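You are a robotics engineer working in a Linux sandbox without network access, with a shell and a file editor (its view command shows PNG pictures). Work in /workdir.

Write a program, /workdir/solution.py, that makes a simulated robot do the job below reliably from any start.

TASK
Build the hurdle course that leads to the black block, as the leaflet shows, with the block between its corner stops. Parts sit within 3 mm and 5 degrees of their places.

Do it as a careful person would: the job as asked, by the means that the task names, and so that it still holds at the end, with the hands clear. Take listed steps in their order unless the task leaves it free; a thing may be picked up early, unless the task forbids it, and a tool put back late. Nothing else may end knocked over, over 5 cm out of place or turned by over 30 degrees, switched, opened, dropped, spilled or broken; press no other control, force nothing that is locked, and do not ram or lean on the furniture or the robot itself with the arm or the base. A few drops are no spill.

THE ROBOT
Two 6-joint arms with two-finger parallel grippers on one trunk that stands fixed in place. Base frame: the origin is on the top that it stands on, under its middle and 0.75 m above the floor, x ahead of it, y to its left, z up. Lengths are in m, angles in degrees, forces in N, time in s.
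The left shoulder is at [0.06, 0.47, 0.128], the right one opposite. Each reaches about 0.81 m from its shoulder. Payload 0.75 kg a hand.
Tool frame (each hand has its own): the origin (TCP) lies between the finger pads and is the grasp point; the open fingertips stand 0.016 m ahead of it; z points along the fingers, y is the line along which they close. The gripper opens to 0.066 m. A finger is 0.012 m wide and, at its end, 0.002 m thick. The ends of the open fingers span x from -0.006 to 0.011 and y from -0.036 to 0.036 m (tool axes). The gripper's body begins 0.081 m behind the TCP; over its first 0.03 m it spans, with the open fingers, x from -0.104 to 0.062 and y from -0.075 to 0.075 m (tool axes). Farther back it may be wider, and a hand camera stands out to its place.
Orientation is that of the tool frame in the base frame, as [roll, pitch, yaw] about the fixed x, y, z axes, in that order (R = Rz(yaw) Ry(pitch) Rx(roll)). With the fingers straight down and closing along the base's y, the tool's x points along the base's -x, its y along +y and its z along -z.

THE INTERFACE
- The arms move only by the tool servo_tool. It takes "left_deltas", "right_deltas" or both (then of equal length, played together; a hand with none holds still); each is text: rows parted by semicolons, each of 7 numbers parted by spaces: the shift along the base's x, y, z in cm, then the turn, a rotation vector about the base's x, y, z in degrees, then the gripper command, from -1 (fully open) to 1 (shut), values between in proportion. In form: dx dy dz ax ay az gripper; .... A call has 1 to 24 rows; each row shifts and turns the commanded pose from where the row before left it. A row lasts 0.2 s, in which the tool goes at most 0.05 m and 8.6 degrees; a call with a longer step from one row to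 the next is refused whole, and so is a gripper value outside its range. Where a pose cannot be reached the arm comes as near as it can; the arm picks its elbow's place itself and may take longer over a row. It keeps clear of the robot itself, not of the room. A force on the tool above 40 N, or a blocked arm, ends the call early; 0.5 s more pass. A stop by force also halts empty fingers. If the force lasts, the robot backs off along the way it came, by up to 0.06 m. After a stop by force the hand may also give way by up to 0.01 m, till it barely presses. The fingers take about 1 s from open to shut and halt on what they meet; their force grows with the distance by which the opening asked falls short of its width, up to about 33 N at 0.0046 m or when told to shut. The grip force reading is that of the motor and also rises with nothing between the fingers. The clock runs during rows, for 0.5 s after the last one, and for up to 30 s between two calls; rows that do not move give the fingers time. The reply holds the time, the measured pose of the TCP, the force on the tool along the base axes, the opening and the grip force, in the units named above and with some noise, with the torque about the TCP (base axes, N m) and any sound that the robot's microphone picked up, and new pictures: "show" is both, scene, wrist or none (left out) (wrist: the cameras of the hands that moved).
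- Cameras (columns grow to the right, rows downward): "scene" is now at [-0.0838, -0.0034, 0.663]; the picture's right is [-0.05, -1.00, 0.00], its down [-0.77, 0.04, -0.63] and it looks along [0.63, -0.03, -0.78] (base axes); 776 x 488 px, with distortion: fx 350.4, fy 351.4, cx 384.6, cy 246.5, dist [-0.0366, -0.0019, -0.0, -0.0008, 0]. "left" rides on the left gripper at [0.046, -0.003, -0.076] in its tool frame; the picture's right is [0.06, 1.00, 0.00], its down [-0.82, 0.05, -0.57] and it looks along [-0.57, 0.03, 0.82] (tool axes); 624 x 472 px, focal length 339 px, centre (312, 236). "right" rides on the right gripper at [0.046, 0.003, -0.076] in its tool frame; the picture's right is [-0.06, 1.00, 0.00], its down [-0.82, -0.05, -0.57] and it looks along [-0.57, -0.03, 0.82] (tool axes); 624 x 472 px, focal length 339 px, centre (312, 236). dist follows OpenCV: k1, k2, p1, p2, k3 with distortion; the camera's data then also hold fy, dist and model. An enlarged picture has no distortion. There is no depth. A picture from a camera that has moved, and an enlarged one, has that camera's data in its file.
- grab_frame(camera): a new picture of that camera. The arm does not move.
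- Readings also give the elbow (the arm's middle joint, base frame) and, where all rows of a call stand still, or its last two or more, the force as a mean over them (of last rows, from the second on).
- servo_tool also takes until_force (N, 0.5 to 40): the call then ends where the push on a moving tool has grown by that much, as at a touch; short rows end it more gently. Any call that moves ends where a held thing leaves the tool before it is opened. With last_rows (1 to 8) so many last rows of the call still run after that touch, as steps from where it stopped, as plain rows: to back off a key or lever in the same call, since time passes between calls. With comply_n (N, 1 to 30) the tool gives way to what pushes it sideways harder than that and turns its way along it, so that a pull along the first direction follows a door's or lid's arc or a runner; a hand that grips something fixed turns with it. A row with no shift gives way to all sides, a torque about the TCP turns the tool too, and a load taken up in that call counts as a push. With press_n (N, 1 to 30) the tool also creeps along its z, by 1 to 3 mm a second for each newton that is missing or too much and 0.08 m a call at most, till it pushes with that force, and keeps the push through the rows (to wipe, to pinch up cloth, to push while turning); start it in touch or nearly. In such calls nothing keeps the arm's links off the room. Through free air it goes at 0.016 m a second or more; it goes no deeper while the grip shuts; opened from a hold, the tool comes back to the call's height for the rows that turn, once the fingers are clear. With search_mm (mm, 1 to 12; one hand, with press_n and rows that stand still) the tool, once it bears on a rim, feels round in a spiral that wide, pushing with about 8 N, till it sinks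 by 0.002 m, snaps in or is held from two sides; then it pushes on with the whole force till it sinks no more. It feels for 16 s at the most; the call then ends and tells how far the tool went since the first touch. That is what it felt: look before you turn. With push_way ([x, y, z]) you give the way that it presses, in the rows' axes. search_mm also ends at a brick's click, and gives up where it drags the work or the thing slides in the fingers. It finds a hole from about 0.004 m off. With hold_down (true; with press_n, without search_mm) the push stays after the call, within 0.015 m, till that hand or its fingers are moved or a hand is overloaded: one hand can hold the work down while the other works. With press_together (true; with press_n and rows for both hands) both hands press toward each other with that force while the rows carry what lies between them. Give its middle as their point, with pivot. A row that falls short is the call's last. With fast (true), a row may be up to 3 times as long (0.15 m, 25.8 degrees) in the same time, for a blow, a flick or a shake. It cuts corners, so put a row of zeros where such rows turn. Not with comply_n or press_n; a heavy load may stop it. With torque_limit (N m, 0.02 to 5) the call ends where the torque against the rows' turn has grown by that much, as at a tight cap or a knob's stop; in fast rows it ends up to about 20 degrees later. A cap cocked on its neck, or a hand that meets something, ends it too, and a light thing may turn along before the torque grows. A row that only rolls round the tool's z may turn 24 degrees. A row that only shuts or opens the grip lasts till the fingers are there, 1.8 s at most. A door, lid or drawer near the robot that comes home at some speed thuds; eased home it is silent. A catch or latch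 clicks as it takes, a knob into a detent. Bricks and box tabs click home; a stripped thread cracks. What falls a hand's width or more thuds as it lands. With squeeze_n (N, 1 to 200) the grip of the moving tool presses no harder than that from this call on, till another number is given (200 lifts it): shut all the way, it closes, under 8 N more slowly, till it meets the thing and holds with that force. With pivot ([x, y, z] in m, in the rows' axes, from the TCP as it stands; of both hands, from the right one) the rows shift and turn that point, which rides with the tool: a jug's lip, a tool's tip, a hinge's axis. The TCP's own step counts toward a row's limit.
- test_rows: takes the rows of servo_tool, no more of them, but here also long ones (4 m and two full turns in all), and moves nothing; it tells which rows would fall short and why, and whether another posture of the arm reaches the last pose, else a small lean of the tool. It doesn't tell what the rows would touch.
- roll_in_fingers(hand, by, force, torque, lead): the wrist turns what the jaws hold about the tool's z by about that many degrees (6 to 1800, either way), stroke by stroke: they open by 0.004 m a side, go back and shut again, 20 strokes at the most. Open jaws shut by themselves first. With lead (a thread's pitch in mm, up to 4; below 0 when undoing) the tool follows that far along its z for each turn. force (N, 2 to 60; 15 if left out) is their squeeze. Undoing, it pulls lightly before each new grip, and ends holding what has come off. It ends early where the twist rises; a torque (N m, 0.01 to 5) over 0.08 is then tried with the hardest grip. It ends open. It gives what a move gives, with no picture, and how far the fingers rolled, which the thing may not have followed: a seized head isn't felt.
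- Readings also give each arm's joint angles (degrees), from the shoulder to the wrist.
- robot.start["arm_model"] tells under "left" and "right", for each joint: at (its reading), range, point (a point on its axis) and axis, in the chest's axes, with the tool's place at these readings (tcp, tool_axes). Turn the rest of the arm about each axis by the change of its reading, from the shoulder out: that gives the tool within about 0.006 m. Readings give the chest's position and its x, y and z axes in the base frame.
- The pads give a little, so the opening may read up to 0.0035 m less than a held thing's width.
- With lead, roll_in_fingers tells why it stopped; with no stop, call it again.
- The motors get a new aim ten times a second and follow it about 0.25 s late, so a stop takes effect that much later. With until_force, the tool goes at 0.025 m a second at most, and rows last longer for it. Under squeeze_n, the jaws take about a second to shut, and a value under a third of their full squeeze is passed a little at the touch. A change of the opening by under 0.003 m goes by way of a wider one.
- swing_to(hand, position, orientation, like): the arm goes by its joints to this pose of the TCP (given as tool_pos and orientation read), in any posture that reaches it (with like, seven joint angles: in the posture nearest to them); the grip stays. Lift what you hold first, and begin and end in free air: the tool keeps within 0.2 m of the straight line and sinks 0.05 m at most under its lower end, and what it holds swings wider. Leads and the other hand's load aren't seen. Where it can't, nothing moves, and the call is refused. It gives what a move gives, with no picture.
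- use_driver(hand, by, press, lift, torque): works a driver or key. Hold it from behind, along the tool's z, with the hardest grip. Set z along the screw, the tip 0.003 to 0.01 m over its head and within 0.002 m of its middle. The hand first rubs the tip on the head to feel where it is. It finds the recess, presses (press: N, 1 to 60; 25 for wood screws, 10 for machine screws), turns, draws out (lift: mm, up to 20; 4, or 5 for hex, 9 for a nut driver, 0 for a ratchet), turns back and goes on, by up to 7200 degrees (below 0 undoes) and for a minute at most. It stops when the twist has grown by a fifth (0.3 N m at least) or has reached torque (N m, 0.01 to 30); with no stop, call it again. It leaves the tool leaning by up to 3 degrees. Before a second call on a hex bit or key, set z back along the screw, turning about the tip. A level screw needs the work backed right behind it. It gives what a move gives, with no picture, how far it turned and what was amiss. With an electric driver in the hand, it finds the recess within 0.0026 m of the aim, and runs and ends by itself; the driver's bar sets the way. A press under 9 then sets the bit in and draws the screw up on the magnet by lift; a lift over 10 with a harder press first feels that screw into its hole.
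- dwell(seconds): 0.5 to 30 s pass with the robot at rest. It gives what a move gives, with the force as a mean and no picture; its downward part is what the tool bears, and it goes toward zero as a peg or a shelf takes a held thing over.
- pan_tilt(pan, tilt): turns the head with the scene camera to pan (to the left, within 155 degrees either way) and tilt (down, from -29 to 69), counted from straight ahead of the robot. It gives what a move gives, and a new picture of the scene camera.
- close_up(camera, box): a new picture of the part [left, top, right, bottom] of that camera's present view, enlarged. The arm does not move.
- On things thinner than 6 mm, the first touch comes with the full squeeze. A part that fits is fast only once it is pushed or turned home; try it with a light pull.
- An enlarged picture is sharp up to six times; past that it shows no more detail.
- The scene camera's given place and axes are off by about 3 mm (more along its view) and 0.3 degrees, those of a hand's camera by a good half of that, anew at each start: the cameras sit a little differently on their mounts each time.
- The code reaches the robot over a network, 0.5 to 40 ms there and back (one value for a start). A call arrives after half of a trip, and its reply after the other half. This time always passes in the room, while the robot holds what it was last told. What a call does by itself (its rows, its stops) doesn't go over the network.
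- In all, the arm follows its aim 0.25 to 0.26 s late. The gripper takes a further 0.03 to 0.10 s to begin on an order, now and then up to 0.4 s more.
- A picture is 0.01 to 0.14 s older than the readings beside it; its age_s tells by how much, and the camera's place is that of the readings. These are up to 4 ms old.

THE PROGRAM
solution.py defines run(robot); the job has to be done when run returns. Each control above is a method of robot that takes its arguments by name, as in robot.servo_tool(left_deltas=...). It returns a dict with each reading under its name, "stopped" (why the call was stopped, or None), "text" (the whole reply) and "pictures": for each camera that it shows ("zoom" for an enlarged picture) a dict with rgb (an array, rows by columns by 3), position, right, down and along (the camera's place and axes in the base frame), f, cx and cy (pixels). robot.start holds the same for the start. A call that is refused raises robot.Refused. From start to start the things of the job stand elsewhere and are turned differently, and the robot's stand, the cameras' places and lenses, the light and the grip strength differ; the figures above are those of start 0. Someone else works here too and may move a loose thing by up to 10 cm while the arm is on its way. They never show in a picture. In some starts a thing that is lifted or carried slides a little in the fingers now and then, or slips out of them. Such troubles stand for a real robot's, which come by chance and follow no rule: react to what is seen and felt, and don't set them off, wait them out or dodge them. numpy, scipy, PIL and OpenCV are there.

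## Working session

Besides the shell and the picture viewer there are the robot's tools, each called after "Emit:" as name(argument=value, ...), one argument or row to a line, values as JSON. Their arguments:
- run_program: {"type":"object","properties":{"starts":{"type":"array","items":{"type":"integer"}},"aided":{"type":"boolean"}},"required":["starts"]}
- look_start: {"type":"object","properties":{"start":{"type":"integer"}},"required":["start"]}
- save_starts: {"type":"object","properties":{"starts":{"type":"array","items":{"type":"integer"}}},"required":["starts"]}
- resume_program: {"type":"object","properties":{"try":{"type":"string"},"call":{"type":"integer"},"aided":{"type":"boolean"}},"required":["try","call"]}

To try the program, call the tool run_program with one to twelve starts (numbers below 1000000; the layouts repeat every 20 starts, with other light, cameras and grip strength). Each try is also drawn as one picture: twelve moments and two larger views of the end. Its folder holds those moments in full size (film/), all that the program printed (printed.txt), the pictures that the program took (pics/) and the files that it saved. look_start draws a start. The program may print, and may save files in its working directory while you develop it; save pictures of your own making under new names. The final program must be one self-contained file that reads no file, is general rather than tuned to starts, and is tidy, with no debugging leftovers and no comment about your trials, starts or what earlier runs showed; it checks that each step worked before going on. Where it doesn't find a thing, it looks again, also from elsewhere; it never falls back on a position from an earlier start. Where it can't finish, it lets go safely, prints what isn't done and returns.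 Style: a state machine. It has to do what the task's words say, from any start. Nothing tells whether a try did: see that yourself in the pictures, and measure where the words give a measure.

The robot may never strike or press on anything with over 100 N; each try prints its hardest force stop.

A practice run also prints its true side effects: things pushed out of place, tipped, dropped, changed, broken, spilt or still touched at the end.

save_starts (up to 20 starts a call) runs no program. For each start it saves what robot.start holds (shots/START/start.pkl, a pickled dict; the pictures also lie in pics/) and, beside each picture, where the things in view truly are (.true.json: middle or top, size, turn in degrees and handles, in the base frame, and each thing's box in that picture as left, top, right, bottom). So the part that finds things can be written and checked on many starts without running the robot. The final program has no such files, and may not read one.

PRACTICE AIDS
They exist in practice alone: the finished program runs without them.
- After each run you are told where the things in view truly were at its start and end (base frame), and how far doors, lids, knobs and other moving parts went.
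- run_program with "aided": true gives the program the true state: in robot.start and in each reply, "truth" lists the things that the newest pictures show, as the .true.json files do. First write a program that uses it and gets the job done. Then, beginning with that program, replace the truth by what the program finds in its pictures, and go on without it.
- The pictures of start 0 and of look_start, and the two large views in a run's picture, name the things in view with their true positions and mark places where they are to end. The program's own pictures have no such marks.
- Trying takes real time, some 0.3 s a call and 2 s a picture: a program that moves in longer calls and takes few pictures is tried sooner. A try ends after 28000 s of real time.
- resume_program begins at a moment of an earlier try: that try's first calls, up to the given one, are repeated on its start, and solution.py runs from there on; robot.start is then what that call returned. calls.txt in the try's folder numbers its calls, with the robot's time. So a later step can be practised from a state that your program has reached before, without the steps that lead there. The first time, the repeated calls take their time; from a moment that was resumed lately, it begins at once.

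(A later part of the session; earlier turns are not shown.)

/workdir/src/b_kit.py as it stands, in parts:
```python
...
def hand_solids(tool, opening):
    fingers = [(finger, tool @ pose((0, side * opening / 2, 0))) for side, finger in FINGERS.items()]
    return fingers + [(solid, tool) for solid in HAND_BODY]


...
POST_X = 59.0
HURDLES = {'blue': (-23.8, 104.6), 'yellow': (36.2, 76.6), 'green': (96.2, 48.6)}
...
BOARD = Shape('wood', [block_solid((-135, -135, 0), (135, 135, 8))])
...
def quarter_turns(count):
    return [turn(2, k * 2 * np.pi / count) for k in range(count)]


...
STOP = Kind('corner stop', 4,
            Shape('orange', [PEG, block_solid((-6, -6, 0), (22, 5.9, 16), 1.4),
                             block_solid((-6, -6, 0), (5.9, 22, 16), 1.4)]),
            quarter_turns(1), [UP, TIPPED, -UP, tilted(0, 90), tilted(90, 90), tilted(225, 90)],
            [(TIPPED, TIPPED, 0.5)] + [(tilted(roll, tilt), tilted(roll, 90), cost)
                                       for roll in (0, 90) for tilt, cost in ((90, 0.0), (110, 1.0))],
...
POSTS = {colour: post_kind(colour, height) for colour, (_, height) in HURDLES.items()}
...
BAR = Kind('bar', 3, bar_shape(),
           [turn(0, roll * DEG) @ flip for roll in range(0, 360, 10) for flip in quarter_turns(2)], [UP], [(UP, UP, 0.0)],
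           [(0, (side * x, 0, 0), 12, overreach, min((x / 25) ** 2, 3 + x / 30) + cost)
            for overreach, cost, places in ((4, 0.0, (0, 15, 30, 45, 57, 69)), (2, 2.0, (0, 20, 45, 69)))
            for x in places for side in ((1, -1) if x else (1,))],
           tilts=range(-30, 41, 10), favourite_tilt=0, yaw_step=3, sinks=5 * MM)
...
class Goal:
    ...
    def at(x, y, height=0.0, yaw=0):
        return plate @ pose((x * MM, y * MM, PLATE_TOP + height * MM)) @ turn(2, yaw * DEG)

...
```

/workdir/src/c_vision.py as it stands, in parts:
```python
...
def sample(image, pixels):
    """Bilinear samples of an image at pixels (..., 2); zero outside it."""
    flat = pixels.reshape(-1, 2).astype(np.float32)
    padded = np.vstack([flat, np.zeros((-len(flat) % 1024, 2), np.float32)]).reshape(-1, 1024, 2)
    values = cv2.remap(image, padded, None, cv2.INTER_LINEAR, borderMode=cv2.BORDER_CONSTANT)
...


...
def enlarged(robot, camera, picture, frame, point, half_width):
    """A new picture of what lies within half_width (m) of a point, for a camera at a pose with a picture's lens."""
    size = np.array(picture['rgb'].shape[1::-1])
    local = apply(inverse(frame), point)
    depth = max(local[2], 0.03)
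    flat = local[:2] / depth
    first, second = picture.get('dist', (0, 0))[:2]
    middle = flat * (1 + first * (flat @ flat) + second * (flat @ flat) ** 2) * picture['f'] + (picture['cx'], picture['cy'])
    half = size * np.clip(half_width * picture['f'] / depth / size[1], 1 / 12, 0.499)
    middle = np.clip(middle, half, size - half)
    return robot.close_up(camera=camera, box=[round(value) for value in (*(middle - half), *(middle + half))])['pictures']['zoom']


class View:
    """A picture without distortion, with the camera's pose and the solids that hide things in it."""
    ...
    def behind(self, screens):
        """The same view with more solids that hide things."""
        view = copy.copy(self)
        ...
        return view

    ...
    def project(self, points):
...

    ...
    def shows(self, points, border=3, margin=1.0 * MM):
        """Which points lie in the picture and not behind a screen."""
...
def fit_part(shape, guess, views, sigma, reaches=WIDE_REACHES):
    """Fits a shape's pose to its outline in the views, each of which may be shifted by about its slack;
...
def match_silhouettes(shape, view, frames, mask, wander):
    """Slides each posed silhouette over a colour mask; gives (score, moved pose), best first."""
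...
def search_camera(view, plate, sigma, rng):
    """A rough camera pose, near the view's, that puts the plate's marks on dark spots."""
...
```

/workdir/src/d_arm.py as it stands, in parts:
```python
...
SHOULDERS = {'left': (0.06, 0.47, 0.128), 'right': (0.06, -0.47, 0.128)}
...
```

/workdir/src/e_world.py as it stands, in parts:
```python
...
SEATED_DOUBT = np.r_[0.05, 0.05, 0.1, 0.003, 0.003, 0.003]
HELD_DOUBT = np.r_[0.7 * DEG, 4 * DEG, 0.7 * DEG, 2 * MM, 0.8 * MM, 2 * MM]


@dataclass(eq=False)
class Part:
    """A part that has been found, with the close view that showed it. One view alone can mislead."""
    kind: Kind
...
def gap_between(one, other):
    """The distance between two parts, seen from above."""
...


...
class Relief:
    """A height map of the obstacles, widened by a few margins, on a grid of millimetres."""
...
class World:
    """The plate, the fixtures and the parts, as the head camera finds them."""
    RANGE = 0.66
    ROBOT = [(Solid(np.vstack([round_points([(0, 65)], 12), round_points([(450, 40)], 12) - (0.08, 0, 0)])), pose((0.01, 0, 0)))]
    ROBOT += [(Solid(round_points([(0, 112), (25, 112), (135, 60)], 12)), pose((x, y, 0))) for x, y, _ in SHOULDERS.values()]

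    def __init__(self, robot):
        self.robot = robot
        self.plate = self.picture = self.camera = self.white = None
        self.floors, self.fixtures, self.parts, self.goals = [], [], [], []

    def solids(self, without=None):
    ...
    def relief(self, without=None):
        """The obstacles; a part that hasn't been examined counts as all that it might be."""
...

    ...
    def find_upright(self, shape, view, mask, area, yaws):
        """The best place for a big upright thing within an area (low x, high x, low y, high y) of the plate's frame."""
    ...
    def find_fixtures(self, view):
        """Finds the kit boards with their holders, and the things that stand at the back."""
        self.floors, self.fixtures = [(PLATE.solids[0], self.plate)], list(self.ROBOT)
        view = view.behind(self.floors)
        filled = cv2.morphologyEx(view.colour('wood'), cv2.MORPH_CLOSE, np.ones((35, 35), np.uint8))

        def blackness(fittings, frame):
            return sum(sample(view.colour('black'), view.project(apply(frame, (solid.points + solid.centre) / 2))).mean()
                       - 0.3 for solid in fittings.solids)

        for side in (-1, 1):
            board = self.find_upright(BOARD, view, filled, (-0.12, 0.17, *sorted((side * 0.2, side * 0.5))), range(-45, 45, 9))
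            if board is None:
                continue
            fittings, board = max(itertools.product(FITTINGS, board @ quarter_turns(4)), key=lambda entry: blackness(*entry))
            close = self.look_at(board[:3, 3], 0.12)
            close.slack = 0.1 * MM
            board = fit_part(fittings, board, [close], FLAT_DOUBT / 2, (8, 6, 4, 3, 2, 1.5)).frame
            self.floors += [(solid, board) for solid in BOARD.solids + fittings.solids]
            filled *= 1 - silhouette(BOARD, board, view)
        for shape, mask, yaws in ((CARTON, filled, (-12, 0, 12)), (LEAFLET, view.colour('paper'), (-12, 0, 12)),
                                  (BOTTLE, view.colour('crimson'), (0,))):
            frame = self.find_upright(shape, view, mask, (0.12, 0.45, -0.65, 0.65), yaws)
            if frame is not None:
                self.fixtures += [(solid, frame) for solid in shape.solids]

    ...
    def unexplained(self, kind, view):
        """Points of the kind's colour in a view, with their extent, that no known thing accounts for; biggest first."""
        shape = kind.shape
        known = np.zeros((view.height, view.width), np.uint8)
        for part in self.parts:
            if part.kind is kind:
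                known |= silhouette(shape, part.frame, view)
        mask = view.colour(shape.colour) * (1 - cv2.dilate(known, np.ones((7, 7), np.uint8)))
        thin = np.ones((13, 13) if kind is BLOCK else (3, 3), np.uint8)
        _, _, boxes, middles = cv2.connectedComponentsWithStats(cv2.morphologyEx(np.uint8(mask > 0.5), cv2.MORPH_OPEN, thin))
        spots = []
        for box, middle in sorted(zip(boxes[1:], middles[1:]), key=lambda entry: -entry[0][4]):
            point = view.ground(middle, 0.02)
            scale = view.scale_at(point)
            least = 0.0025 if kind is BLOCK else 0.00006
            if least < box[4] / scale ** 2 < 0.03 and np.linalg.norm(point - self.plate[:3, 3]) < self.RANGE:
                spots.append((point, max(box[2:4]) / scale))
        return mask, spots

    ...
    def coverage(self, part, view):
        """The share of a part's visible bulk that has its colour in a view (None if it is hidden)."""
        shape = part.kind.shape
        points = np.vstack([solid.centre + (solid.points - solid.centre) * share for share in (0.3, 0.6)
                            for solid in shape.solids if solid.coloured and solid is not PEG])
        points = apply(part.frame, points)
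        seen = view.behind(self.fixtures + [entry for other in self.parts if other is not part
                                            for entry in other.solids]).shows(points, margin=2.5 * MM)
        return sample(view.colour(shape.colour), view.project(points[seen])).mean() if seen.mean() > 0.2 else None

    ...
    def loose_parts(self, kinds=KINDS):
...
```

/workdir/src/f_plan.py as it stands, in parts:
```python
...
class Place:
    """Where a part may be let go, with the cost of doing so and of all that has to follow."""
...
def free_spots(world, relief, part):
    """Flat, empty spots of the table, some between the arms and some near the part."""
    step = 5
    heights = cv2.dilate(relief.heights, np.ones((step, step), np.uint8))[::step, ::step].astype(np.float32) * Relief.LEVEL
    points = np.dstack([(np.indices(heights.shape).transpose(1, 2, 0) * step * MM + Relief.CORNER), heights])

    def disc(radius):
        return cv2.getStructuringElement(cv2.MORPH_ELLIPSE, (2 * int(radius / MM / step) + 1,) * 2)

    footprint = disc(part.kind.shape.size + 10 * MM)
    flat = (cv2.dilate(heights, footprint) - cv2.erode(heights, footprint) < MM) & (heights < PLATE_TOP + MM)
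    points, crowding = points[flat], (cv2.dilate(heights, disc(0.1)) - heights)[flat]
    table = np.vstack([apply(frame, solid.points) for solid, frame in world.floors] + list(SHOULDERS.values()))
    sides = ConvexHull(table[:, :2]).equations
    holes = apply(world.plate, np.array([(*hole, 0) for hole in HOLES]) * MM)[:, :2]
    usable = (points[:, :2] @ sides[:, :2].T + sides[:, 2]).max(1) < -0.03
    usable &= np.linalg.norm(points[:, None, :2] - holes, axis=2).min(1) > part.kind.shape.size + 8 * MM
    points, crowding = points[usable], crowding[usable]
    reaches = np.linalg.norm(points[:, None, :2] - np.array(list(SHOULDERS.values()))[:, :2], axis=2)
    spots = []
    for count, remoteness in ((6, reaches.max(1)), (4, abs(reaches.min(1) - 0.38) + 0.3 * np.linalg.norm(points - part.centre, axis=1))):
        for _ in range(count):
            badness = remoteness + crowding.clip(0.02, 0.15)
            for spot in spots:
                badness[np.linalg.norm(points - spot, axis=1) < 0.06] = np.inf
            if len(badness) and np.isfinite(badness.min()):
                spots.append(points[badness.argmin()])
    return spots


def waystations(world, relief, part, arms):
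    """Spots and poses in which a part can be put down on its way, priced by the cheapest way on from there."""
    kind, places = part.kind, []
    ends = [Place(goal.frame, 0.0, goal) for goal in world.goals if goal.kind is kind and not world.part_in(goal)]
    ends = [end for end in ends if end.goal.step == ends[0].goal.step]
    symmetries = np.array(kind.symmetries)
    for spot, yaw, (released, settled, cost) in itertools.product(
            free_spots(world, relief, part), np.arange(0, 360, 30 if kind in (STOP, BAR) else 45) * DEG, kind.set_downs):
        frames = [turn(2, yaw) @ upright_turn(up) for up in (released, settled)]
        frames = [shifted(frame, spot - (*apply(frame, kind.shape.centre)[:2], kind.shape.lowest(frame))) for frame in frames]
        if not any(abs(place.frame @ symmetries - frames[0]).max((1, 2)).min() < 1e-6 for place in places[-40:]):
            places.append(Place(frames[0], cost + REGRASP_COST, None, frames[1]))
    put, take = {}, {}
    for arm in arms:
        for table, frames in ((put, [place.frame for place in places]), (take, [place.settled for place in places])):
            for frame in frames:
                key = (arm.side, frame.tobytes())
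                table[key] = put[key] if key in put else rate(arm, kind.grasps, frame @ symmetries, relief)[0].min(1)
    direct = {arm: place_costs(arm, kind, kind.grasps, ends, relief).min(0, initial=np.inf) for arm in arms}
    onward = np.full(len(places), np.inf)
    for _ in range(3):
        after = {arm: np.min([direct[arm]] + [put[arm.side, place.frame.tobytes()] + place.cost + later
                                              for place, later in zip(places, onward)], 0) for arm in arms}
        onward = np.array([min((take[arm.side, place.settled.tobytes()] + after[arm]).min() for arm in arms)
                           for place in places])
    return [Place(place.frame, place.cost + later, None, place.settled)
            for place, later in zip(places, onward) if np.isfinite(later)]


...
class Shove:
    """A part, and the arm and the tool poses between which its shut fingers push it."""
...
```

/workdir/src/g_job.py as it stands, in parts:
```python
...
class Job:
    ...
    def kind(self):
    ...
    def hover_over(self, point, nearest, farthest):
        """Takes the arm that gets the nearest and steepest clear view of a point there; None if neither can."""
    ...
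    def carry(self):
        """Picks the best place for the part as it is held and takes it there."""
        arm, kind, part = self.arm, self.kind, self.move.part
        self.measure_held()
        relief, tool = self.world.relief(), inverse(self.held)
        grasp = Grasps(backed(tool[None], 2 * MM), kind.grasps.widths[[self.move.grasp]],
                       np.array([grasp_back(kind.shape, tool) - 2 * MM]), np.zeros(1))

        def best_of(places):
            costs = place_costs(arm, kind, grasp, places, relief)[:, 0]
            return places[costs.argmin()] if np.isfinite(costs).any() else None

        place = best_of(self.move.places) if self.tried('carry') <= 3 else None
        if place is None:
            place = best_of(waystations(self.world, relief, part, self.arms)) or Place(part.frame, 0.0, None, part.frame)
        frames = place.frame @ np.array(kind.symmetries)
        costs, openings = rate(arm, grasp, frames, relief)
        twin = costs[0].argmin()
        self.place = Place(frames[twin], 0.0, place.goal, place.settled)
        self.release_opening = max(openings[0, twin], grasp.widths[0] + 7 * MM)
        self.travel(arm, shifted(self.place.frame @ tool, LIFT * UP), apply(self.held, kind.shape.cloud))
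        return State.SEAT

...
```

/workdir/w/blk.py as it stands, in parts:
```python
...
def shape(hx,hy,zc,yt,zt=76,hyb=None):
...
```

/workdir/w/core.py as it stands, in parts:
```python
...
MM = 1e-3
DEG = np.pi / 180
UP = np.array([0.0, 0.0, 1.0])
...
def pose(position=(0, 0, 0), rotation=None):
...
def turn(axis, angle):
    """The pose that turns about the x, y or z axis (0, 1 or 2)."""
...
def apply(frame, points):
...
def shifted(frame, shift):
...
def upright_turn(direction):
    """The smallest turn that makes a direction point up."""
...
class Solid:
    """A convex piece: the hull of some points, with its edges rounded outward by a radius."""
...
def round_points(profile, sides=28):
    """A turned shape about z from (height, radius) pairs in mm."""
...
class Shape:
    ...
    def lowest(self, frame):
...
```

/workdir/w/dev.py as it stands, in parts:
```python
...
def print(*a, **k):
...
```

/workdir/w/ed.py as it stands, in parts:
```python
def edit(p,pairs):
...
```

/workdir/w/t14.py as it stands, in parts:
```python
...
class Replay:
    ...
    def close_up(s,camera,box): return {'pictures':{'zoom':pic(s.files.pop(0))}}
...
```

```bash
cd /workdir && awk 'length>120 {print FILENAME":"FNR": "length}' src/*.py | wc -l; grep -n '.\{121,\}' src/*.py | cut -c1-220; python - <<'E'
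import ast,re,collections
s=open('/workdir/w/core.py').read(); t=ast.parse(s)
names=collections.Counter(re.findall(r'[A-Za-z_]\w*',s))
defs=set()
for n in ast.walk(t):
    if isinstance(n,(ast.FunctionDef,ast.ClassDef)): defs.add(n.name)
    if isinstance(n,ast.Name) and isinstance(n.ctx,ast.Store): defs.add(n.id)
    if isinstance(n,ast.Attribute) and isinstance(n.ctx,ast.Store): defs.add(n.attr)
    if isinstance(n,ast.alias): defs.add(n.asname or n.name)
print([d for d in defs if names[d]<2])
for f in ast.walk(t):
    if isinstance(f,ast.FunctionDef):
        st={n.id for n in ast.walk(f) if isinstance(n,ast.Name) and isinstance(n.ctx,ast.Store)}|{a.arg for a in f.args.args}
        ld={n.id for n in ast.walk(f) if isinstance(n,ast.Name) and isinstance(n.ctx,ast.Load)}
        if st-ld-{'_','self'}: print(f.name,st-ld-{'_','self'})
E
```

```text
27
src/b_kit.py:182:           [turn(0, roll * DEG) @ flip for roll in range(0, 360, 10) for flip in quarter_turns(2)], [UP], [(UP, UP, 0.0)],
src/b_kit.py:206:    steps += [[(POSTS[colour], at(side * POST_X, y), f'{word} {colour} post') for side, word in ((1, 'far'), (-1, 'near'))]
src/c_vision.py:45:    middle = flat * (1 + first * (flat @ flat) + second * (flat @ flat) ** 2) * picture['f'] + (picture['cx'], picture['cy'])
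src/c_vision.py:48:    return robot.close_up(camera=camera, box=[round(value) for value in (*(middle - half), *(middle + half))])['pictures']['zoom']
src/d_arm.py:123:        return View(picture, self.tool @ self.mount, self.white, hand_solids(self.tool, self.opening)[:2] + list(screens))
src/e_world.py:140:        fit = best_of([fit] + [fit_part(shape, guess, views, HELD_DOUBT * (1, 2, 1, 2, 1, 2)) for guess in guesses], 1.2)
src/e_world.py:150:    ROBOT = [(Solid(np.vstack([round_points([(0, 65)], 12), round_points([(450, 40)], 12) - (0.08, 0, 0)])), pose((0.01, 0, 0)))]
src/e_world.py:151:    ROBOT += [(Solid(round_points([(0, 112), (25, 112), (135, 60)], 12)), pose((x, y, 0))) for x, y, _ in SHOULDERS.values()]
src/e_world.py:159:        return self.floors + self.fixtures + [entry for part in self.parts if part is not without for entry in part.solids]
src/e_world.py:197:        grid = cv2.initUndistortRectifyMap(lens, np.array(picture['dist'], float), None, ideal, tuple(size), cv2.CV_32FC1)
src/e_world.py:198:        whole = View({'rgb': cv2.remap(plain, *grid, cv2.INTER_LINEAR), 'f': focal, 'cx': size[0] / 2, 'cy': size[1] / 2},
src/e_world.py:256:        frame = match_silhouettes(shape, view, [frame @ turn(2, yaw * DEG) for yaw in range(-6, 7, 2)], mask, 0.02)[0][1]
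src/e_world.py:266:            return sum(sample(view.colour('black'), view.project(apply(frame, (solid.points + solid.centre) / 2))).mean()
src/e_world.py:270:            board = self.find_upright(BOARD, view, filled, (-0.12, 0.17, *sorted((side * 0.2, side * 0.5))), range(-45, 45, 9))
src/e_world.py:273:            fittings, board = max(itertools.product(FITTINGS, board @ quarter_turns(4)), key=lambda entry: blackness(*entry))
src/e_world.py:350:        _, _, boxes, middles = cv2.connectedComponentsWithStats(cv2.morphologyEx(np.uint8(mask > 0.5), cv2.MORPH_OPEN, thin))
src/e_world.py:414:        gone = [part for part in self.parts for share in [self.coverage(part, view)] if share is not None and share < 0.6]
src/f_plan.py:82:    heights = cv2.dilate(relief.heights, np.ones((step, step), np.uint8))[::step, ::step].astype(np.float32) * Relief.LEVEL
src/f_plan.py:99:    for count, remoteness in ((6, reaches.max(1)), (4, abs(reaches.min(1) - 0.38) + 0.3 * np.linalg.norm(points - part.centre, axis=1))):
src/f_plan.py:116:            free_spots(world, relief, part), np.arange(0, 360, 30 if kind in (STOP, BAR) else 45) * DEG, kind.set_downs):
src/f_plan.py:118:        frames = [shifted(frame, spot - (*apply(frame, kind.shape.centre)[:2], kind.shape.lowest(frame))) for frame in frames]
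src/f_plan.py:180:    gaps = {part: min(gap_between(part, other) for other in wanted) for part in world.loose_parts() if part not in parts}
src/f_plan.py:242:                shoves.append(Shove(costs.min() + taking + distance / 0.05 + 3 * grazes + abs(skew) / 7, part, arm, start,
src/f_plan.py:254:    wrists[:, :2] *= np.minimum(1, np.sqrt((reach ** 2 - wrists[:, 2] ** 2).clip(1e-4)) / np.hypot(*wrists[:, :2].T))[:, None]
src/g_job.py:148:            view.frame = search_camera(view, self.world.plate, np.repeat([doubt[:3].max(), doubt[3:].max()], 3), self.rng)
src/g_job.py:245:                arm = self.hover_over(apply(self.world.plate, point + self.rng.uniform(-0.05, 0.05, 3) * (1, 1, 0)), 0.28, 0.4)
src/g_job.py:369:            place = best_of(waystations(self.world, relief, part, self.arms)) or Place(part.frame, 0.0, None, part.frame)
['recover', 'choose', 'finish', 'verify', 'examine', 'calibrate', 'set_up', 'inspect', 'seat', 'release']
aversion {'arm'}
```

```bash
cd /workdir && cat > /tmp/e.py <<'E'
import sys; sys.path.insert(0,'/workdir/w')
from ed import *
edit('src/b_kit.py',[
("for flip in quarter_turns(2)], [UP], [(UP, UP, 0.0)],\n","for flip in quarter_turns(2)],\n           [UP], [(UP, UP, 0.0)],\n"),
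("""    steps += [[(POSTS[colour], at(side * POST_X, y), f'{word} {colour} post') for side, word in ((1, 'far'), (-1, 'near'))]
              for colour, (y, _) in HURDLES.items()]""","""    steps += [[(POSTS[colour], at(side * POST_X, y), f'{word} {colour} post')
               for side, word in ((1, 'far'), (-1, 'near'))] for colour, (y, _) in HURDLES.items()]""")])
edit('src/c_vision.py',[
("""    middle = flat * (1 + first * (flat @ flat) + second * (flat @ flat) ** 2) * picture['f'] + (picture['cx'], picture['cy'])
""","""    distorted = flat * (1 + first * (flat @ flat) + second * (flat @ flat) ** 2)
"""),
("""    middle = np.clip(middle, half, size - half)
    return robot.close_up(camera=camera, box=[round(value) for value in (*(middle - half), *(middle + half))])['pictures']['zoom']
""","""    middle = np.clip(distorted * picture['f'] + (picture['cx'], picture['cy']), half, size - half)
    box = [round(value) for value in (*(middle - half), *(middle + half))]
    return robot.close_up(camera=camera, box=box)['pictures']['zoom']
""")])
edit('src/d_arm.py',[
("""        return View(picture, self.tool @ self.mount, self.white, hand_solids(self.tool, self.opening)[:2] + list(screens))
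""","""        fingers = hand_solids(self.tool, self.opening)[:2]
        return View(picture, self.tool @ self.mount, self.white, fingers + list(screens))
""")])
edit('src/e_world.py',[
("""        fit = best_of([fit] + [fit_part(shape, guess, views, HELD_DOUBT * (1, 2, 1, 2, 1, 2)) for guess in guesses], 1.2)
""","""        others = [fit_part(shape, guess, views, HELD_DOUBT * (1, 2, 1, 2, 1, 2)) for guess in guesses]
        fit = best_of([fit] + others, 1.2)
"""),
("""    ROBOT = [(Solid(np.vstack([round_points([(0, 65)], 12), round_points([(450, 40)], 12) - (0.08, 0, 0)])), pose((0.01, 0, 0)))]
    ROBOT += [(Solid(round_points([(0, 112), (25, 112), (135, 60)], 12)), pose((x, y, 0))) for x, y, _ in SHOULDERS.values()]
""",""),
("""HELD_DOUBT = np.r_[0.7 * DEG, 4 * DEG, 0.7 * DEG, 2 * MM, 0.8 * MM, 2 * MM]
""","""HELD_DOUBT = np.r_[0.7 * DEG, 4 * DEG, 0.7 * DEG, 2 * MM, 0.8 * MM, 2 * MM]
MAST = Solid(np.vstack([round_points([(0, 65)], 12), round_points([(450, 40)], 12) - (0.08, 0, 0)]))
ARM_FOOT = Solid(round_points([(0, 112), (25, 112), (135, 60)], 12))
TRUNK = [(MAST, pose((0.01, 0, 0)))] + [(ARM_FOOT, pose((x, y, 0))) for x, y, _ in SHOULDERS.values()]
SEARCH_RANGE = 0.66
"""),("list(self.ROBOT)","list(TRUNK)"),("    RANGE = 0.66\n",""),("self.RANGE","SEARCH_RANGE"),
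("""        return self.floors + self.fixtures + [entry for part in self.parts if part is not without for entry in part.solids]
""","""        return self.floors + self.fixtures + self.part_solids(without)

    def part_solids(self, without):
        return [entry for part in self.parts if part is not without for entry in part.solids]
"""),
("""        seen = view.behind(self.fixtures + [entry for other in self.parts if other is not part
                                            for entry in other.solids]).shows(points, margin=2.5 * MM)
""","""        seen = view.behind(self.fixtures + self.part_solids(without=part)).shows(points, margin=2.5 * MM)
"""),
("""        grid = cv2.initUndistortRectifyMap(lens, np.array(picture['dist'], float), None, ideal, tuple(size), cv2.CV_32FC1)
        whole = View({'rgb': cv2.remap(plain, *grid, cv2.INTER_LINEAR), 'f': focal, 'cx': size[0] / 2, 'cy': size[1] / 2},
                     self.camera, self.white)
""","""        distortion = np.array(picture['dist'], float)
        grid = cv2.initUndistortRectifyMap(lens, distortion, None, ideal, tuple(size), cv2.CV_32FC1)
        straight = cv2.remap(plain, *grid, cv2.INTER_LINEAR)
        whole = View({'rgb': straight, 'f': focal, 'cx': size[0] / 2, 'cy': size[1] / 2}, self.camera, self.white)
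"""),
("""        frame = match_silhouettes(shape, view, [frame @ turn(2, yaw * DEG) for yaw in range(-6, 7, 2)], mask, 0.02)[0][1]
""","""        frames = [frame @ turn(2, yaw * DEG) for yaw in range(-6, 7, 2)]
        _, frame = match_silhouettes(shape, view, frames, mask, 0.02)[0]
"""),
("""        def blackness(fittings, frame):
            return sum(sample(view.colour('black'), view.project(apply(frame, (solid.points + solid.centre) / 2))).mean()
                       - 0.3 for solid in fittings.solids)
""","""        def blackness(choice):
            fittings, frame = choice
            inner = [apply(frame, (solid.points + solid.centre) / 2) for solid in fittings.solids]
            return sum(sample(view.colour('black'), view.project(points)).mean() - 0.3 for points in inner)
"""),
("""            board = self.find_upright(BOARD, view, filled, (-0.12, 0.17, *sorted((side * 0.2, side * 0.5))), range(-45, 45, 9))
""","""            area = (-0.12, 0.17, *sorted((side * 0.2, side * 0.5)))
            board = self.find_upright(BOARD, view, filled, area, range(-45, 45, 9))
"""),
("key=lambda entry: blackness(*entry))","key=blackness)"),
("""        _, _, boxes, middles = cv2.connectedComponentsWithStats(cv2.morphologyEx(np.uint8(mask > 0.5), cv2.MORPH_OPEN, thin))
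""","""        blobs = cv2.morphologyEx(np.uint8(mask > 0.5), cv2.MORPH_OPEN, thin)
        _, _, boxes, middles = cv2.connectedComponentsWithStats(blobs)
"""),
("""        gone = [part for part in self.parts for share in [self.coverage(part, view)] if share is not None and share < 0.6]
""","""        shares = {part: self.coverage(part, view) for part in self.parts}
        gone = [part for part, share in shares.items() if share is not None and share < 0.6]
""")])
edit('src/f_plan.py',[
("""    heights = cv2.dilate(relief.heights, np.ones((step, step), np.uint8))[::step, ::step].astype(np.float32) * Relief.LEVEL
""","""    levels = cv2.dilate(relief.heights, np.ones((step, step), np.uint8))[::step, ::step]
    heights = levels.astype(np.float32) * Relief.LEVEL
"""),
("""    spots = []
    for count, remoteness in ((6, reaches.max(1)), (4, abs(reaches.min(1) - 0.38) + 0.3 * np.linalg.norm(points - part.centre, axis=1))):
""","""    for_both = reaches.max(1)
    for_one = abs(reaches.min(1) - 0.38) + 0.3 * np.linalg.norm(points - part.centre, axis=1)
    spots = []
    for count, remoteness in ((6, for_both), (4, for_one)):
"""),
("""    for spot, yaw, (released, settled, cost) in itertools.product(
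            free_spots(world, relief, part), np.arange(0, 360, 30 if kind in (STOP, BAR) else 45) * DEG, kind.set_downs):
        frames = [turn(2, yaw) @ upright_turn(up) for up in (released, settled)]
        frames = [shifted(frame, spot - (*apply(frame, kind.shape.centre)[:2], kind.shape.lowest(frame))) for frame in frames]
""","""    spots, yaws = free_spots(world, relief, part), np.arange(0, 360, 30 if kind in (STOP, BAR) else 45) * DEG
    for spot, yaw, (released, settled, cost) in itertools.product(spots, yaws, kind.set_downs):
        frames = [turn(2, yaw) @ upright_turn(up) for up in (released, settled)]
        frames = [shifted(frame, spot - (*apply(frame, kind.shape.centre)[:2], kind.shape.lowest(frame)))
                  for frame in frames]
"""),
("""    gaps = {part: min(gap_between(part, other) for other in wanted) for part in world.loose_parts() if part not in parts}
""","""    gaps = {part: min(gap_between(part, other) for other in wanted)
            for part in world.loose_parts() if part not in parts}
"""),
("""                shoves.append(Shove(costs.min() + taking + distance / 0.05 + 3 * grazes + abs(skew) / 7, part, arm, start,
                                    shifted(start, (distance + slack) * track[:3, 0])))
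""","""                cost = costs.min() + taking + distance / 0.05 + 3 * grazes + abs(skew) / 7
                shoves.append(Shove(cost, part, arm, start, shifted(start, (distance + slack) * track[:3, 0])))
"""),
("""    wrists[:, :2] *= np.minimum(1, np.sqrt((reach ** 2 - wrists[:, 2] ** 2).clip(1e-4)) / np.hypot(*wrists[:, :2].T))[:, None]
""","""    spans = np.sqrt((reach ** 2 - wrists[:, 2] ** 2).clip(1e-4))
    wrists[:, :2] *= np.minimum(1, spans / np.hypot(*wrists[:, :2].T))[:, None]
""")])
edit('src/g_job.py',[
("""            view.frame = search_camera(view, self.world.plate, np.repeat([doubt[:3].max(), doubt[3:].max()], 3), self.rng)
""","""            spread = np.repeat([doubt[:3].max(), doubt[3:].max()], 3)
            view.frame = search_camera(view, self.world.plate, spread, self.rng)
"""),
("""                arm = self.hover_over(apply(self.world.plate, point + self.rng.uniform(-0.05, 0.05, 3) * (1, 1, 0)), 0.28, 0.4)
""","""                scatter = self.rng.uniform(-0.05, 0.05, 3) * (1, 1, 0)
                arm = self.hover_over(apply(self.world.plate, point + scatter), 0.28, 0.4)
"""),
("""        if place is None:
            place = best_of(waystations(self.world, relief, part, self.arms)) or Place(part.frame, 0.0, None, part.frame)
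""","""        if place is None:
            place = best_of(waystations(self.world, relief, part, self.arms))
        if place is None:
            place = Place(part.frame, 0.0, None, part.frame)
""")])
E
python /tmp/e.py && python w/build.py dev && grep -n '.\{121,\}' src/*.py | cut -c1-200; cat w/tp2.py | head -40
```

```text
2360 lines
from off import *
import fake, off
def get(n):
    f=sorted(glob.glob(f'/workdir/runs/*_start{n}/st/*CHOOSE.pkl'),key=lambda f:(-int(f.split('/')[3][:3]),f))
    if f and int(f[0].split('/')[3][:3])>12: return load(f[0])
    f=glob.glob(f'/workdir/runs/012_start{n}/st/*CALIBRATE.pkl')
    if f: J=load(f[0])
    else: R=fake.Fake(n); J=off.JOB=Job(R); J.world.turn_head(0,52); J.world.survey()
    for p in J.world.parts: p.examined=True
    return J
def desc(T,arm): return 'lean %.0f side %.0f q %s'%(angle_between(T[:3,2],-UP)/DEG,np.arcsin(T[2,1])/DEG,(arm.solve(T)/DEG).round().astype(int)[[2,4]])
def cmp(n,W):
    T=fake.truth(n); off=np.r_[W.plate[:2,3]-(np.round((W.plate[:2,3]-[.03,0])/.05)*.05+[.03,0]),0]
    for p in W.parts:
        x=min(T,key=lambda x:np.linalg.norm(p.centre-off-x['centre'])); e=(p.centre-off-x['centre'])/MM; tilt=angle_between(p.frame[:3,2],UP)/DEG
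        if np.linalg.norm(e)>3.5 or (p.kind is not BAR and abs(tilt-x['tilt'])>6): print('   ERR %s %s e=%s tilt %.0f/%d'%(p.kind.name,p.centre.round(3),e.round(1),tilt,x['tilt']))
def dry(J):
    W=J.world; zero=lambda a,t:0
    for it in range(40):
        goals=W.open_goals()
        if not goals: break
        kind=goals[0].kind; t=time.time()
        m=plan(W,J.arms,W.loose_parts([kind]),goals,zero)
        if m is None:
            print('  NO PLAN',kind.name,[p.centre.round(3) for p in W.loose_parts([kind])]); m=plan_clearing(W,J.arms,goals,zero)
            if m is None: print('  STUCK'); W.goals=[g for g in W.goals if g not in goals]; continue
        kind=m.part.kind; rel=Relief(W.solids(m.part)); g=kind.grasps; one=Grasps(*(a[m.grasp:m.grasp+1] for a in(g.frames,g.widths,g.backs,g.costs)))
        c=place_costs(m.arm,kind,one,m.places,rel)[:,0]; pl=m.places[c.argmin()]; fr=pl.frame@np.array(kind.symmetries); cc,oo=rate(m.arm,one,fr,rel); T=fr[cc.argmin()]@one.frames[0]
        if m.cost>4 or not pl.goal: print('  %-12s %s cost %.1f %.0fs w%.0f pick %s -> %s %s'%(kind.name,m.arm.side[0],m.cost,time.time()-t,one.widths[0]/MM,desc(m.tool,m.arm),'GOAL' if pl.goal else 'spot%s up%s'%(pl.frame[:3,3].round(2),pl.frame[2,:3].round(1)),desc(T,m.arm)))
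        m.part.frame=pl.frame if pl.goal else pl.settled
if __name__=='__main__':
  off.log=lambda *a:None
  for n in map(int,sys.argv[1:]):
    J=get(n); W=J.world; print('==',n%20,len(W.parts),'floors',len(W.floors),'fix',len(W.fixtures)); cmp(n,W); dry(J)
```

```bash
cd /workdir && ls runs/021_start64 | head -20; df -h /workdir | tail -1; du -sh runs
```

```text
calls.pkl
calls.txt
dbg
film
film.png
log.txt
pics
printed.txt
solution.py
st
/dev/vda        252G   12G   70G  14% /
9.7G	runs
```

Emit:
run_program(
  starts=[100,101,102,103,105,106,107,108],
  aided=true,
)

```text
start 100: the program ran to its end; ended at 967 s after 689 calls; force stops 0; side effects: none; picture: runs/022_start100/film.png
truly, at the start (base frame, m): corner stop middle [0.427, -0.225, 0.023], turned -97.0 degrees; corner stop middle [0.419, -0.287, 0.023], turned -97.0 degrees; corner stop middle [0.411, -0.351, 0.023], turned -97.0 degrees; corner stop middle [0.501, -0.397, 0.007], turned -27.0 degrees; block middle [0.484, -0.062, 0.038], turned -154.0 degrees; hurdle post middle [0.459, 0.472, 0.067], turned -101.0 degrees; hurdle post middle [0.39, 0.485, 0.067], turned -101.0 degrees; striped bar middle [0.23, -0.366, 0.014], turned 93.0 degrees; hurdle post middle [0.443, 0.388, 0.053], turned -101.0 degrees; hurdle post middle [0.374, 0.401, 0.053], turned -101.0 degrees; striped bar middle [0.281, -0.488, 0.006], turned 117.0 degrees; hurdle post middle [0.49, 0.04, 0.03], turned 174.0 degrees; hurdle post middle [0.324, 0.371, 0.038], turned 137.0 degrees; striped bar middle [0.548, -0.36, 0.006], turned -2.0 degrees; start cone middle [0.533, -0.184, 0.023], turned -164.0 degrees; course parts board middle [0.359, 0.404, 0.01], turned -101.0 degrees
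truly, at the end (base frame, m): corner stop middle [0.279, -0.033, 0.021], turned -90.0 degrees; corner stop middle [0.381, -0.033, 0.021], turned 178.0 degrees; corner stop middle [0.279, -0.082, 0.021], turned 1.0 degrees; corner stop middle [0.381, -0.083, 0.021], turned 90.0 degrees; block middle [0.33, -0.057, 0.056], turned -90.0 degrees; hurdle post middle [0.271, 0.026, 0.065], turned -90.0 degrees; hurdle post middle [0.389, 0.026, 0.065], turned -90.0 degrees; striped bar middle [0.331, 0.146, 0.068], turned 90.0 degrees; hurdle post middle [0.389, 0.086, 0.051], turned -90.0 degrees; hurdle post middle [0.271, 0.086, 0.051], turned -90.0 degrees; striped bar middle [0.329, 0.086, 0.096], turned -90.0 degrees; hurdle post middle [0.389, 0.146, 0.037], turned 90.0 degrees; hurdle post middle [0.271, 0.146, 0.037], turned 90.0 degrees; striped bar middle [0.329, 0.026, 0.124], turned 90.0 degrees; start cone middle [0.33, 0.192, 0.03], turned -89.0 degrees
truly, parts that move: cardboard flap turns from 0 (shut) to 150 (open) degrees: -0 at the start, -0 to -0 on the way, -0 at the end; right table drawer slides from 0 (shut) to 330 (open) mm: 0 at the start, 0 to 0 on the way, 0 at the end

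start 101: the program ran to its end; ended at 1023 s after 779 calls; force stops 0; side effects: none; picture: runs/022_start101/film.png
truly, at the start (base frame, m): corner stop middle [0.431, -0.142, 0.007], turned -21.0 degrees; corner stop middle [0.416, -0.294, 0.023], turned -88.0 degrees; corner stop middle [0.418, -0.358, 0.023], turned -88.0 degrees; corner stop middle [0.421, -0.421, 0.023], turned -88.0 degrees; block middle [0.445, -0.007, 0.038], turned -93.0 degrees; hurdle post middle [0.412, 0.412, 0.067], turned -101.0 degrees; hurdle post middle [0.343, 0.426, 0.067], turned -101.0 degrees; striped bar middle [0.192, -0.225, 0.014], turned -170.0 degrees; hurdle post middle [0.395, 0.329, 0.053], turned -101.0 degrees; hurdle post middle [0.327, 0.342, 0.053], turned -101.0 degrees; striped bar middle [0.279, -0.338, 0.014], turned -5.0 degrees; hurdle post middle [0.192, 0.266, 0.038], turned 171.0 degrees; hurdle post middle [0.445, -0.097, 0.03], turned -26.0 degrees; striped bar middle [0.447, -0.517, 0.006], turned -60.0 degrees; start cone middle [0.261, -0.471, 0.023], turned -28.0 degrees; course plate middle [0.28, 0.0, 0.009], turned -90.0 degrees
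truly, at the end (base frame, m): corner stop middle [0.229, -0.083, 0.021], turned -89.0 degrees; corner stop middle [0.331, -0.084, 0.021], turned -178.0 degrees; corner stop middle [0.229, -0.133, 0.021], turned 0.0 degrees; block middle [0.282, -0.108, 0.056], turned 90.0 degrees; hurdle post middle [0.221, -0.024, 0.065], turned -90.0 degrees; hurdle post middle [0.339, -0.024, 0.065], turned 90.0 degrees; striped bar middle [0.281, 0.096, 0.068], turned 90.0 degrees; hurdle post middle [0.339, 0.036, 0.051], turned -90.0 degrees; hurdle post middle [0.221, 0.036, 0.051], turned -90.0 degrees; striped bar middle [0.28, 0.036, 0.096], turned -90.0 degrees; hurdle post middle [0.221, 0.096, 0.037], turned 90.0 degrees; hurdle post middle [0.339, 0.096, 0.037], turned -90.0 degrees; striped bar middle [0.281, -0.024, 0.124], turned 90.0 degrees; start cone middle [0.28, 0.142, 0.03], turned -90.0 degrees
truly, parts that move: cardboard flap turns from 0 (shut) to 150 (open) degrees: -0 at the start, -0 to -0 on the way, -0 at the end

start 102: the program ran to its end; ended at 1008 s after 721 calls; force stops 0; side effects: none; picture: runs/022_start102/film.png
truly, at the start (base frame, m): corner stop middle [0.468, -0.193, 0.023], turned -90.0 degrees; corner stop middle [0.468, -0.256, 0.023], turned -90.0 degrees; corner stop middle [0.468, -0.32, 0.023], turned -90.0 degrees; corner stop middle [0.474, -0.485, 0.007], turned 126.0 degrees; block middle [0.494, 0.046, 0.038], turned -89.0 degrees; hurdle post middle [0.46, 0.465, 0.067], turned -90.0 degrees; hurdle post middle [0.39, 0.465, 0.067], turned -90.0 degrees; striped bar middle [0.273, -0.369, 0.014], turned 99.0 degrees; hurdle post middle [0.46, 0.38, 0.053], turned -90.0 degrees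; hurdle post middle [0.39, 0.38, 0.053], turned -90.0 degrees; striped bar middle [0.266, -0.132, 0.006], turned -91.0 degrees; hurdle post middle [0.426, 0.529, 0.03], turned -20.0 degrees; hurdle post middle [0.49, 0.293, 0.038], turned -69.0 degrees; striped bar middle [0.533, -0.421, 0.006], turned 174.0 degrees; start cone middle [0.57, -0.305, 0.023], turned -145.0 degrees; course plate middle [0.33, 0.05, 0.009], turned -90.0 degrees
truly, at the end (base frame, m): corner stop middle [0.279, -0.033, 0.021], turned -90.0 degrees; corner stop middle [0.382, -0.034, 0.021], turned -178.0 degrees; corner stop middle [0.279, -0.082, 0.021], turned 1.0 degrees; corner stop middle [0.382, -0.082, 0.021], turned 87.0 degrees; block middle [0.332, -0.057, 0.056], turned -90.0 degrees; hurdle post middle [0.389, 0.026, 0.065], turned -90.0 degrees; hurdle post middle [0.271, 0.026, 0.065], turned -90.0 degrees; striped bar middle [0.329, 0.146, 0.068], turned 90.0 degrees; hurdle post middle [0.389, 0.086, 0.051], turned -90.0 degrees; hurdle post middle [0.271, 0.086, 0.051], turned -90.0 degrees; striped bar middle [0.331, 0.026, 0.124], turned 90.0 degrees; hurdle post middle [0.271, 0.146, 0.037], turned -90.0 degrees; hurdle post middle [0.389, 0.146, 0.037], turned -90.0 degrees; striped bar middle [0.332, 0.086, 0.096], turned -90.0 degrees; start cone middle [0.33, 0.192, 0.03], turned 1.0 degrees
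truly, parts that move: right table drawer slides from 0 (shut) to 330 (open) mm: 0 at the start, 0 to 0 on the way, 0 at the end
The corner stop 2 does not sit right.
The bar on the yellow posts does not sit right.

start 103: the program ran to its end; ended at 1073 s after 757 calls; force stops 0; side effects: none; picture: runs/022_start103/film.png
truly, at the start (base frame, m): corner stop middle [0.414, -0.106, 0.007], turned 130.0 degrees; corner stop middle [0.418, -0.256, 0.023], turned -90.0 degrees; corner stop middle [0.418, -0.32, 0.023], turned -90.0 degrees; corner stop middle [0.423, -0.405, 0.015], turned 91.0 degrees; block middle [0.442, -0.002, 0.038], turned 131.0 degrees; hurdle post middle [0.393, 0.48, 0.067], turned -89.0 degrees; hurdle post middle [0.323, 0.479, 0.067], turned -89.0 degrees; striped bar middle [0.372, -0.149, 0.014], turned 179.0 degrees; hurdle post middle [0.394, 0.395, 0.053], turned -89.0 degrees; hurdle post middle [0.324, 0.394, 0.053], turned -89.0 degrees; striped bar middle [0.52, -0.252, 0.01], turned 67.0 degrees; hurdle post middle [0.267, 0.391, 0.038], turned -155.0 degrees; hurdle post middle [0.206, 0.389, 0.038], turned 164.0 degrees; striped bar middle [0.306, -0.351, 0.014], turned -77.0 degrees; start cone middle [0.277, -0.22, 0.031], turned 77.0 degrees; drink bottle cap middle [0.581, -0.414, 0.228], turned -65.0 degrees
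truly, at the end (base frame, m): corner stop middle [0.332, -0.034, 0.021], turned -178.0 degrees; corner stop middle [0.229, -0.033, 0.021], turned -90.0 degrees; corner stop middle [0.229, -0.083, 0.021], turned 1.0 degrees; corner stop middle [0.332, -0.082, 0.021], turned 88.0 degrees; block middle [0.282, -0.058, 0.056], turned 90.0 degrees; hurdle post middle [0.339, 0.026, 0.065], turned -90.0 degrees; hurdle post middle [0.221, 0.026, 0.065], turned -90.0 degrees; striped bar middle [0.281, 0.146, 0.068], turned 90.0 degrees; hurdle post middle [0.339, 0.086, 0.051], turned -90.0 degrees; hurdle post middle [0.221, 0.086, 0.051], turned -90.0 degrees; striped bar middle [0.28, 0.086, 0.096], turned 90.0 degrees; hurdle post middle [0.221, 0.146, 0.037], turned 90.0 degrees; hurdle post middle [0.339, 0.146, 0.037], turned -90.0 degrees; striped bar middle [0.281, 0.026, 0.124], turned 90.0 degrees; start cone middle [0.28, 0.192, 0.03], turned -90.0 degrees
truly, parts that move: cardboard flap turns from 0 (shut) to 150 (open) degrees: -0 at the start, -0 to -0 on the way, -0 at the end
The start cone is not where it was.
The bar on the blue posts does not sit right.

start 105: the program ran to its end; ended at 879 s after 671 calls; force stops 0; side effects: none; picture: runs/022_start105/film.png
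truly, at the start (base frame, m): corner stop middle [0.398, -0.193, 0.023], turned -83.0 degrees; corner stop middle [0.406, -0.256, 0.023], turned -83.0 degrees; corner stop middle [0.414, -0.319, 0.023], turned -83.0 degrees; corner stop middle [0.421, -0.382, 0.023], turned -83.0 degrees; block middle [0.446, 0.12, 0.038], turned -131.0 degrees; hurdle post middle [0.41, 0.465, 0.067], turned -90.0 degrees; hurdle post middle [0.34, 0.465, 0.067], turned -90.0 degrees; striped bar middle [0.491, -0.261, 0.006], turned -2.0 degrees; hurdle post middle [0.41, 0.38, 0.053], turned -90.0 degrees; hurdle post middle [0.34, 0.38, 0.053], turned -90.0 degrees; striped bar middle [0.389, -0.446, 0.012], turned -169.0 degrees; hurdle post middle [0.279, 0.316, 0.038], turned 60.0 degrees; hurdle post middle [0.305, 0.594, 0.03], turned -44.0 degrees; striped bar middle [0.238, -0.357, 0.014], turned -125.0 degrees; start cone middle [0.593, -0.266, 0.023], turned 176.0 degrees; course parts board middle [0.325, 0.38, 0.01], turned -90.0 degrees
truly, at the end (base frame, m): corner stop middle [0.229, -0.033, 0.021], turned -90.0 degrees; corner stop middle [0.331, -0.033, 0.021], turned -178.0 degrees; corner stop middle [0.331, -0.082, 0.021], turned 89.0 degrees; corner stop middle [0.229, -0.083, 0.021], turned 0.0 degrees; block middle [0.282, -0.058, 0.056], turned -90.0 degrees; hurdle post middle [0.339, 0.026, 0.065], turned -90.0 degrees; hurdle post middle [0.221, 0.026, 0.065], turned -90.0 degrees; striped bar middle [0.28, 0.146, 0.068], turned -90.0 degrees; hurdle post middle [0.339, 0.086, 0.051], turned -90.0 degrees; hurdle post middle [0.221, 0.086, 0.051], turned -90.0 degrees; striped bar middle [0.282, 0.086, 0.096], turned -90.0 degrees; hurdle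 post middle [0.339, 0.146, 0.037], turned 90.0 degrees; hurdle post middle [0.221, 0.146, 0.037], turned -90.0 degrees; striped bar middle [0.28, 0.026, 0.124], turned -90.0 degrees; start cone middle [0.28, 0.192, 0.03], turned -180.0 degrees
truly, parts that move: cardboard flap turns from 0 (shut) to 150 (open) degrees: -0 at the start, -0 to -0 on the way, -0 at the end

start 106: the program ran to its end; ended at 863 s after 645 calls; force stops 0; side effects: none; picture: runs/022_start106/film.png
truly, at the start (base frame, m): corner stop middle [0.418, -0.293, 0.023], turned -90.0 degrees; corner stop middle [0.418, -0.356, 0.023], turned -90.0 degrees; corner stop middle [0.42, -0.504, 0.018], turned -15.0 degrees; corner stop middle [0.494, -0.598, 0.007], turned 78.0 degrees; block middle [0.436, -0.123, 0.038], turned -163.0 degrees; hurdle post middle [0.411, 0.365, 0.067], turned -94.0 degrees; hurdle post middle [0.341, 0.37, 0.067], turned -94.0 degrees; striped bar middle [0.285, -0.285, 0.02], turned -90.0 degrees; hurdle post middle [0.404, 0.28, 0.053], turned -94.0 degrees; hurdle post middle [0.335, 0.285, 0.053], turned -94.0 degrees; striped bar middle [0.263, -0.446, 0.014], turned 93.0 degrees; hurdle post middle [0.333, 0.327, 0.038], turned -132.0 degrees; hurdle post middle [0.443, 0.19, 0.038], turned 24.0 degrees; striped bar middle [0.285, -0.395, 0.02], turned -90.0 degrees; start cone middle [0.342, -0.57, 0.023], turned 100.0 degrees; course plate middle [0.28, -0.05, 0.009], turned -90.0 degrees
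truly, at the end (base frame, m): corner stop middle [0.229, -0.133, 0.021], turned -90.0 degrees; corner stop middle [0.229, -0.183, 0.021], turned 0.0 degrees; corner stop middle [0.331, -0.133, 0.021], turned -179.0 degrees; block middle [0.282, -0.157, 0.056], turned 90.0 degrees; hurdle post middle [0.221, -0.074, 0.065], turned -90.0 degrees; hurdle post middle [0.339, -0.074, 0.065], turned -90.0 degrees; striped bar middle [0.281, -0.074, 0.124], turned -90.0 degrees; hurdle post middle [0.339, -0.014, 0.051], turned -90.0 degrees; hurdle post middle [0.221, -0.014, 0.051], turned -90.0 degrees; striped bar middle [0.281, 0.046, 0.068], turned 90.0 degrees; hurdle post middle [0.339, 0.046, 0.037], turned 90.0 degrees; hurdle post middle [0.221, 0.046, 0.037], turned -90.0 degrees; striped bar middle [0.28, -0.014, 0.096], turned -90.0 degrees; start cone middle [0.28, 0.092, 0.03], turned -89.0 degrees
truly, parts that move: cardboard flap turns from 0 (shut) to 150 (open) degrees: -0 at the start, -0 to -0 on the way, -0 at the end

start 107: the program ran to its end; ended at 1010 s after 718 calls; force stops 0; side effects: none; picture: runs/022_start107/film.png
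truly, at the start (base frame, m): corner stop middle [0.418, -0.193, 0.023], turned -90.0 degrees; corner stop middle [0.418, -0.256, 0.023], turned -90.0 degrees; corner stop middle [0.418, -0.32, 0.023], turned -90.0 degrees; block middle [0.438, -0.044, 0.038], turned 116.0 degrees; hurdle post middle [0.41, 0.465, 0.067], turned -90.0 degrees; hurdle post middle [0.34, 0.465, 0.067], turned -90.0 degrees; striped bar middle [0.195, -0.171, 0.014], turned 128.0 degrees; hurdle post middle [0.41, 0.38, 0.053], turned -90.0 degrees; hurdle post middle [0.34, 0.38, 0.053], turned -90.0 degrees; striped bar middle [0.301, -0.476, 0.006], turned 130.0 degrees; hurdle post middle [0.451, 0.145, 0.03], turned -90.0 degrees; hurdle post middle [0.262, 0.527, 0.03], turned -30.0 degrees; striped bar middle [0.476, -0.299, 0.006], turned -2.0 degrees; start cone middle [0.329, -0.336, 0.031], turned -112.0 degrees; course plate middle [0.28, 0.05, 0.009], turned -90.0 degrees; course parts board middle [0.325, 0.38, 0.01], turned -90.0 degrees
truly, at the end (base frame, m): corner stop middle [0.229, -0.033, 0.021], turned -89.0 degrees; corner stop middle [0.331, -0.034, 0.021], turned -180.0 degrees; corner stop middle [0.229, -0.083, 0.021], turned 1.0 degrees; corner stop middle [0.332, -0.082, 0.021], turned 88.0 degrees; block middle [0.282, -0.058, 0.056], turned -90.0 degrees; hurdle post middle [0.339, 0.026, 0.065], turned -90.0 degrees; hurdle post middle [0.221, 0.026, 0.065], turned -90.0 degrees; striped bar middle [0.279, 0.146, 0.068], turned 90.0 degrees; hurdle post middle [0.339, 0.086, 0.051], turned -90.0 degrees; hurdle post middle [0.221, 0.086, 0.051], turned -90.0 degrees; striped bar middle [0.281, 0.086, 0.096], turned 90.0 degrees; hurdle post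 middle [0.221, 0.146, 0.037], turned -90.0 degrees; hurdle post middle [0.339, 0.146, 0.037], turned -90.0 degrees; striped bar middle [0.28, 0.026, 0.124], turned -90.0 degrees; start cone middle [0.28, 0.192, 0.03], turned 88.0 degrees
truly, parts that move: cardboard flap turns from 0 (shut) to 150 (open) degrees: -0 at the start, -0 to -0 on the way, -0 at the end

start 108: the program ran to its end; ended at 1217 s after 887 calls; force stops 0; side effects: none; picture: runs/022_start108/film.png
truly, at the start (base frame, m): corner stop middle [0.413, -0.175, 0.007], turned -79.0 degrees; corner stop middle [0.368, -0.356, 0.023], turned -90.0 degrees; corner stop middle [0.368, -0.42, 0.023], turned -90.0 degrees; corner stop middle [0.368, -0.483, 0.023], turned -90.0 degrees; block middle [0.394, -0.007, 0.038], turned -18.0 degrees; hurdle post middle [0.34, 0.376, 0.067], turned -91.0 degrees; hurdle post middle [0.27, 0.377, 0.067], turned -91.0 degrees; striped bar middle [0.218, -0.255, 0.014], turned -83.0 degrees; hurdle post middle [0.339, 0.291, 0.053], turned -91.0 degrees; hurdle post middle [0.269, 0.292, 0.053], turned -91.0 degrees; striped bar middle [0.202, -0.538, 0.012], turned 15.0 degrees; hurdle post middle [0.167, 0.32, 0.038], turned 158.0 degrees; hurdle post middle [0.202, 0.425, 0.038], turned 121.0 degrees; striped bar middle [0.442, -0.409, 0.006], turned 169.0 degrees; start cone middle [0.371, -0.599, 0.023], turned -21.0 degrees; drink bottle cap middle [0.531, -0.514, 0.228], turned -65.0 degrees
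truly, at the end (base frame, m): corner stop middle [0.179, -0.133, 0.021], turned -91.0 degrees; corner stop middle [0.281, -0.133, 0.021], turned 180.0 degrees; corner stop middle [0.179, -0.182, 0.021], turned 1.0 degrees; block middle [0.229, -0.158, 0.056], turned -91.0 degrees; hurdle post middle [0.289, -0.074, 0.065], turned -90.0 degrees; hurdle post middle [0.171, -0.074, 0.065], turned -90.0 degrees; striped bar middle [0.231, 0.046, 0.068], turned -90.0 degrees; hurdle post middle [0.289, -0.014, 0.051], turned -90.0 degrees; hurdle post middle [0.171, -0.014, 0.051], turned -90.0 degrees; striped bar middle [0.23, -0.074, 0.124], turned 90.0 degrees; hurdle post middle [0.171, 0.046, 0.037], turned 90.0 degrees; hurdle post middle [0.289, 0.046, 0.037], turned -90.0 degrees; striped bar middle [0.231, -0.014, 0.096], turned 90.0 degrees; start cone middle [0.23, 0.092, 0.03], turned -89.0 degrees
truly, parts that move: cardboard flap turns from 0 (shut) to 150 (open) degrees: -0 at the start, -0 to -0 on the way, -0 at the end
```

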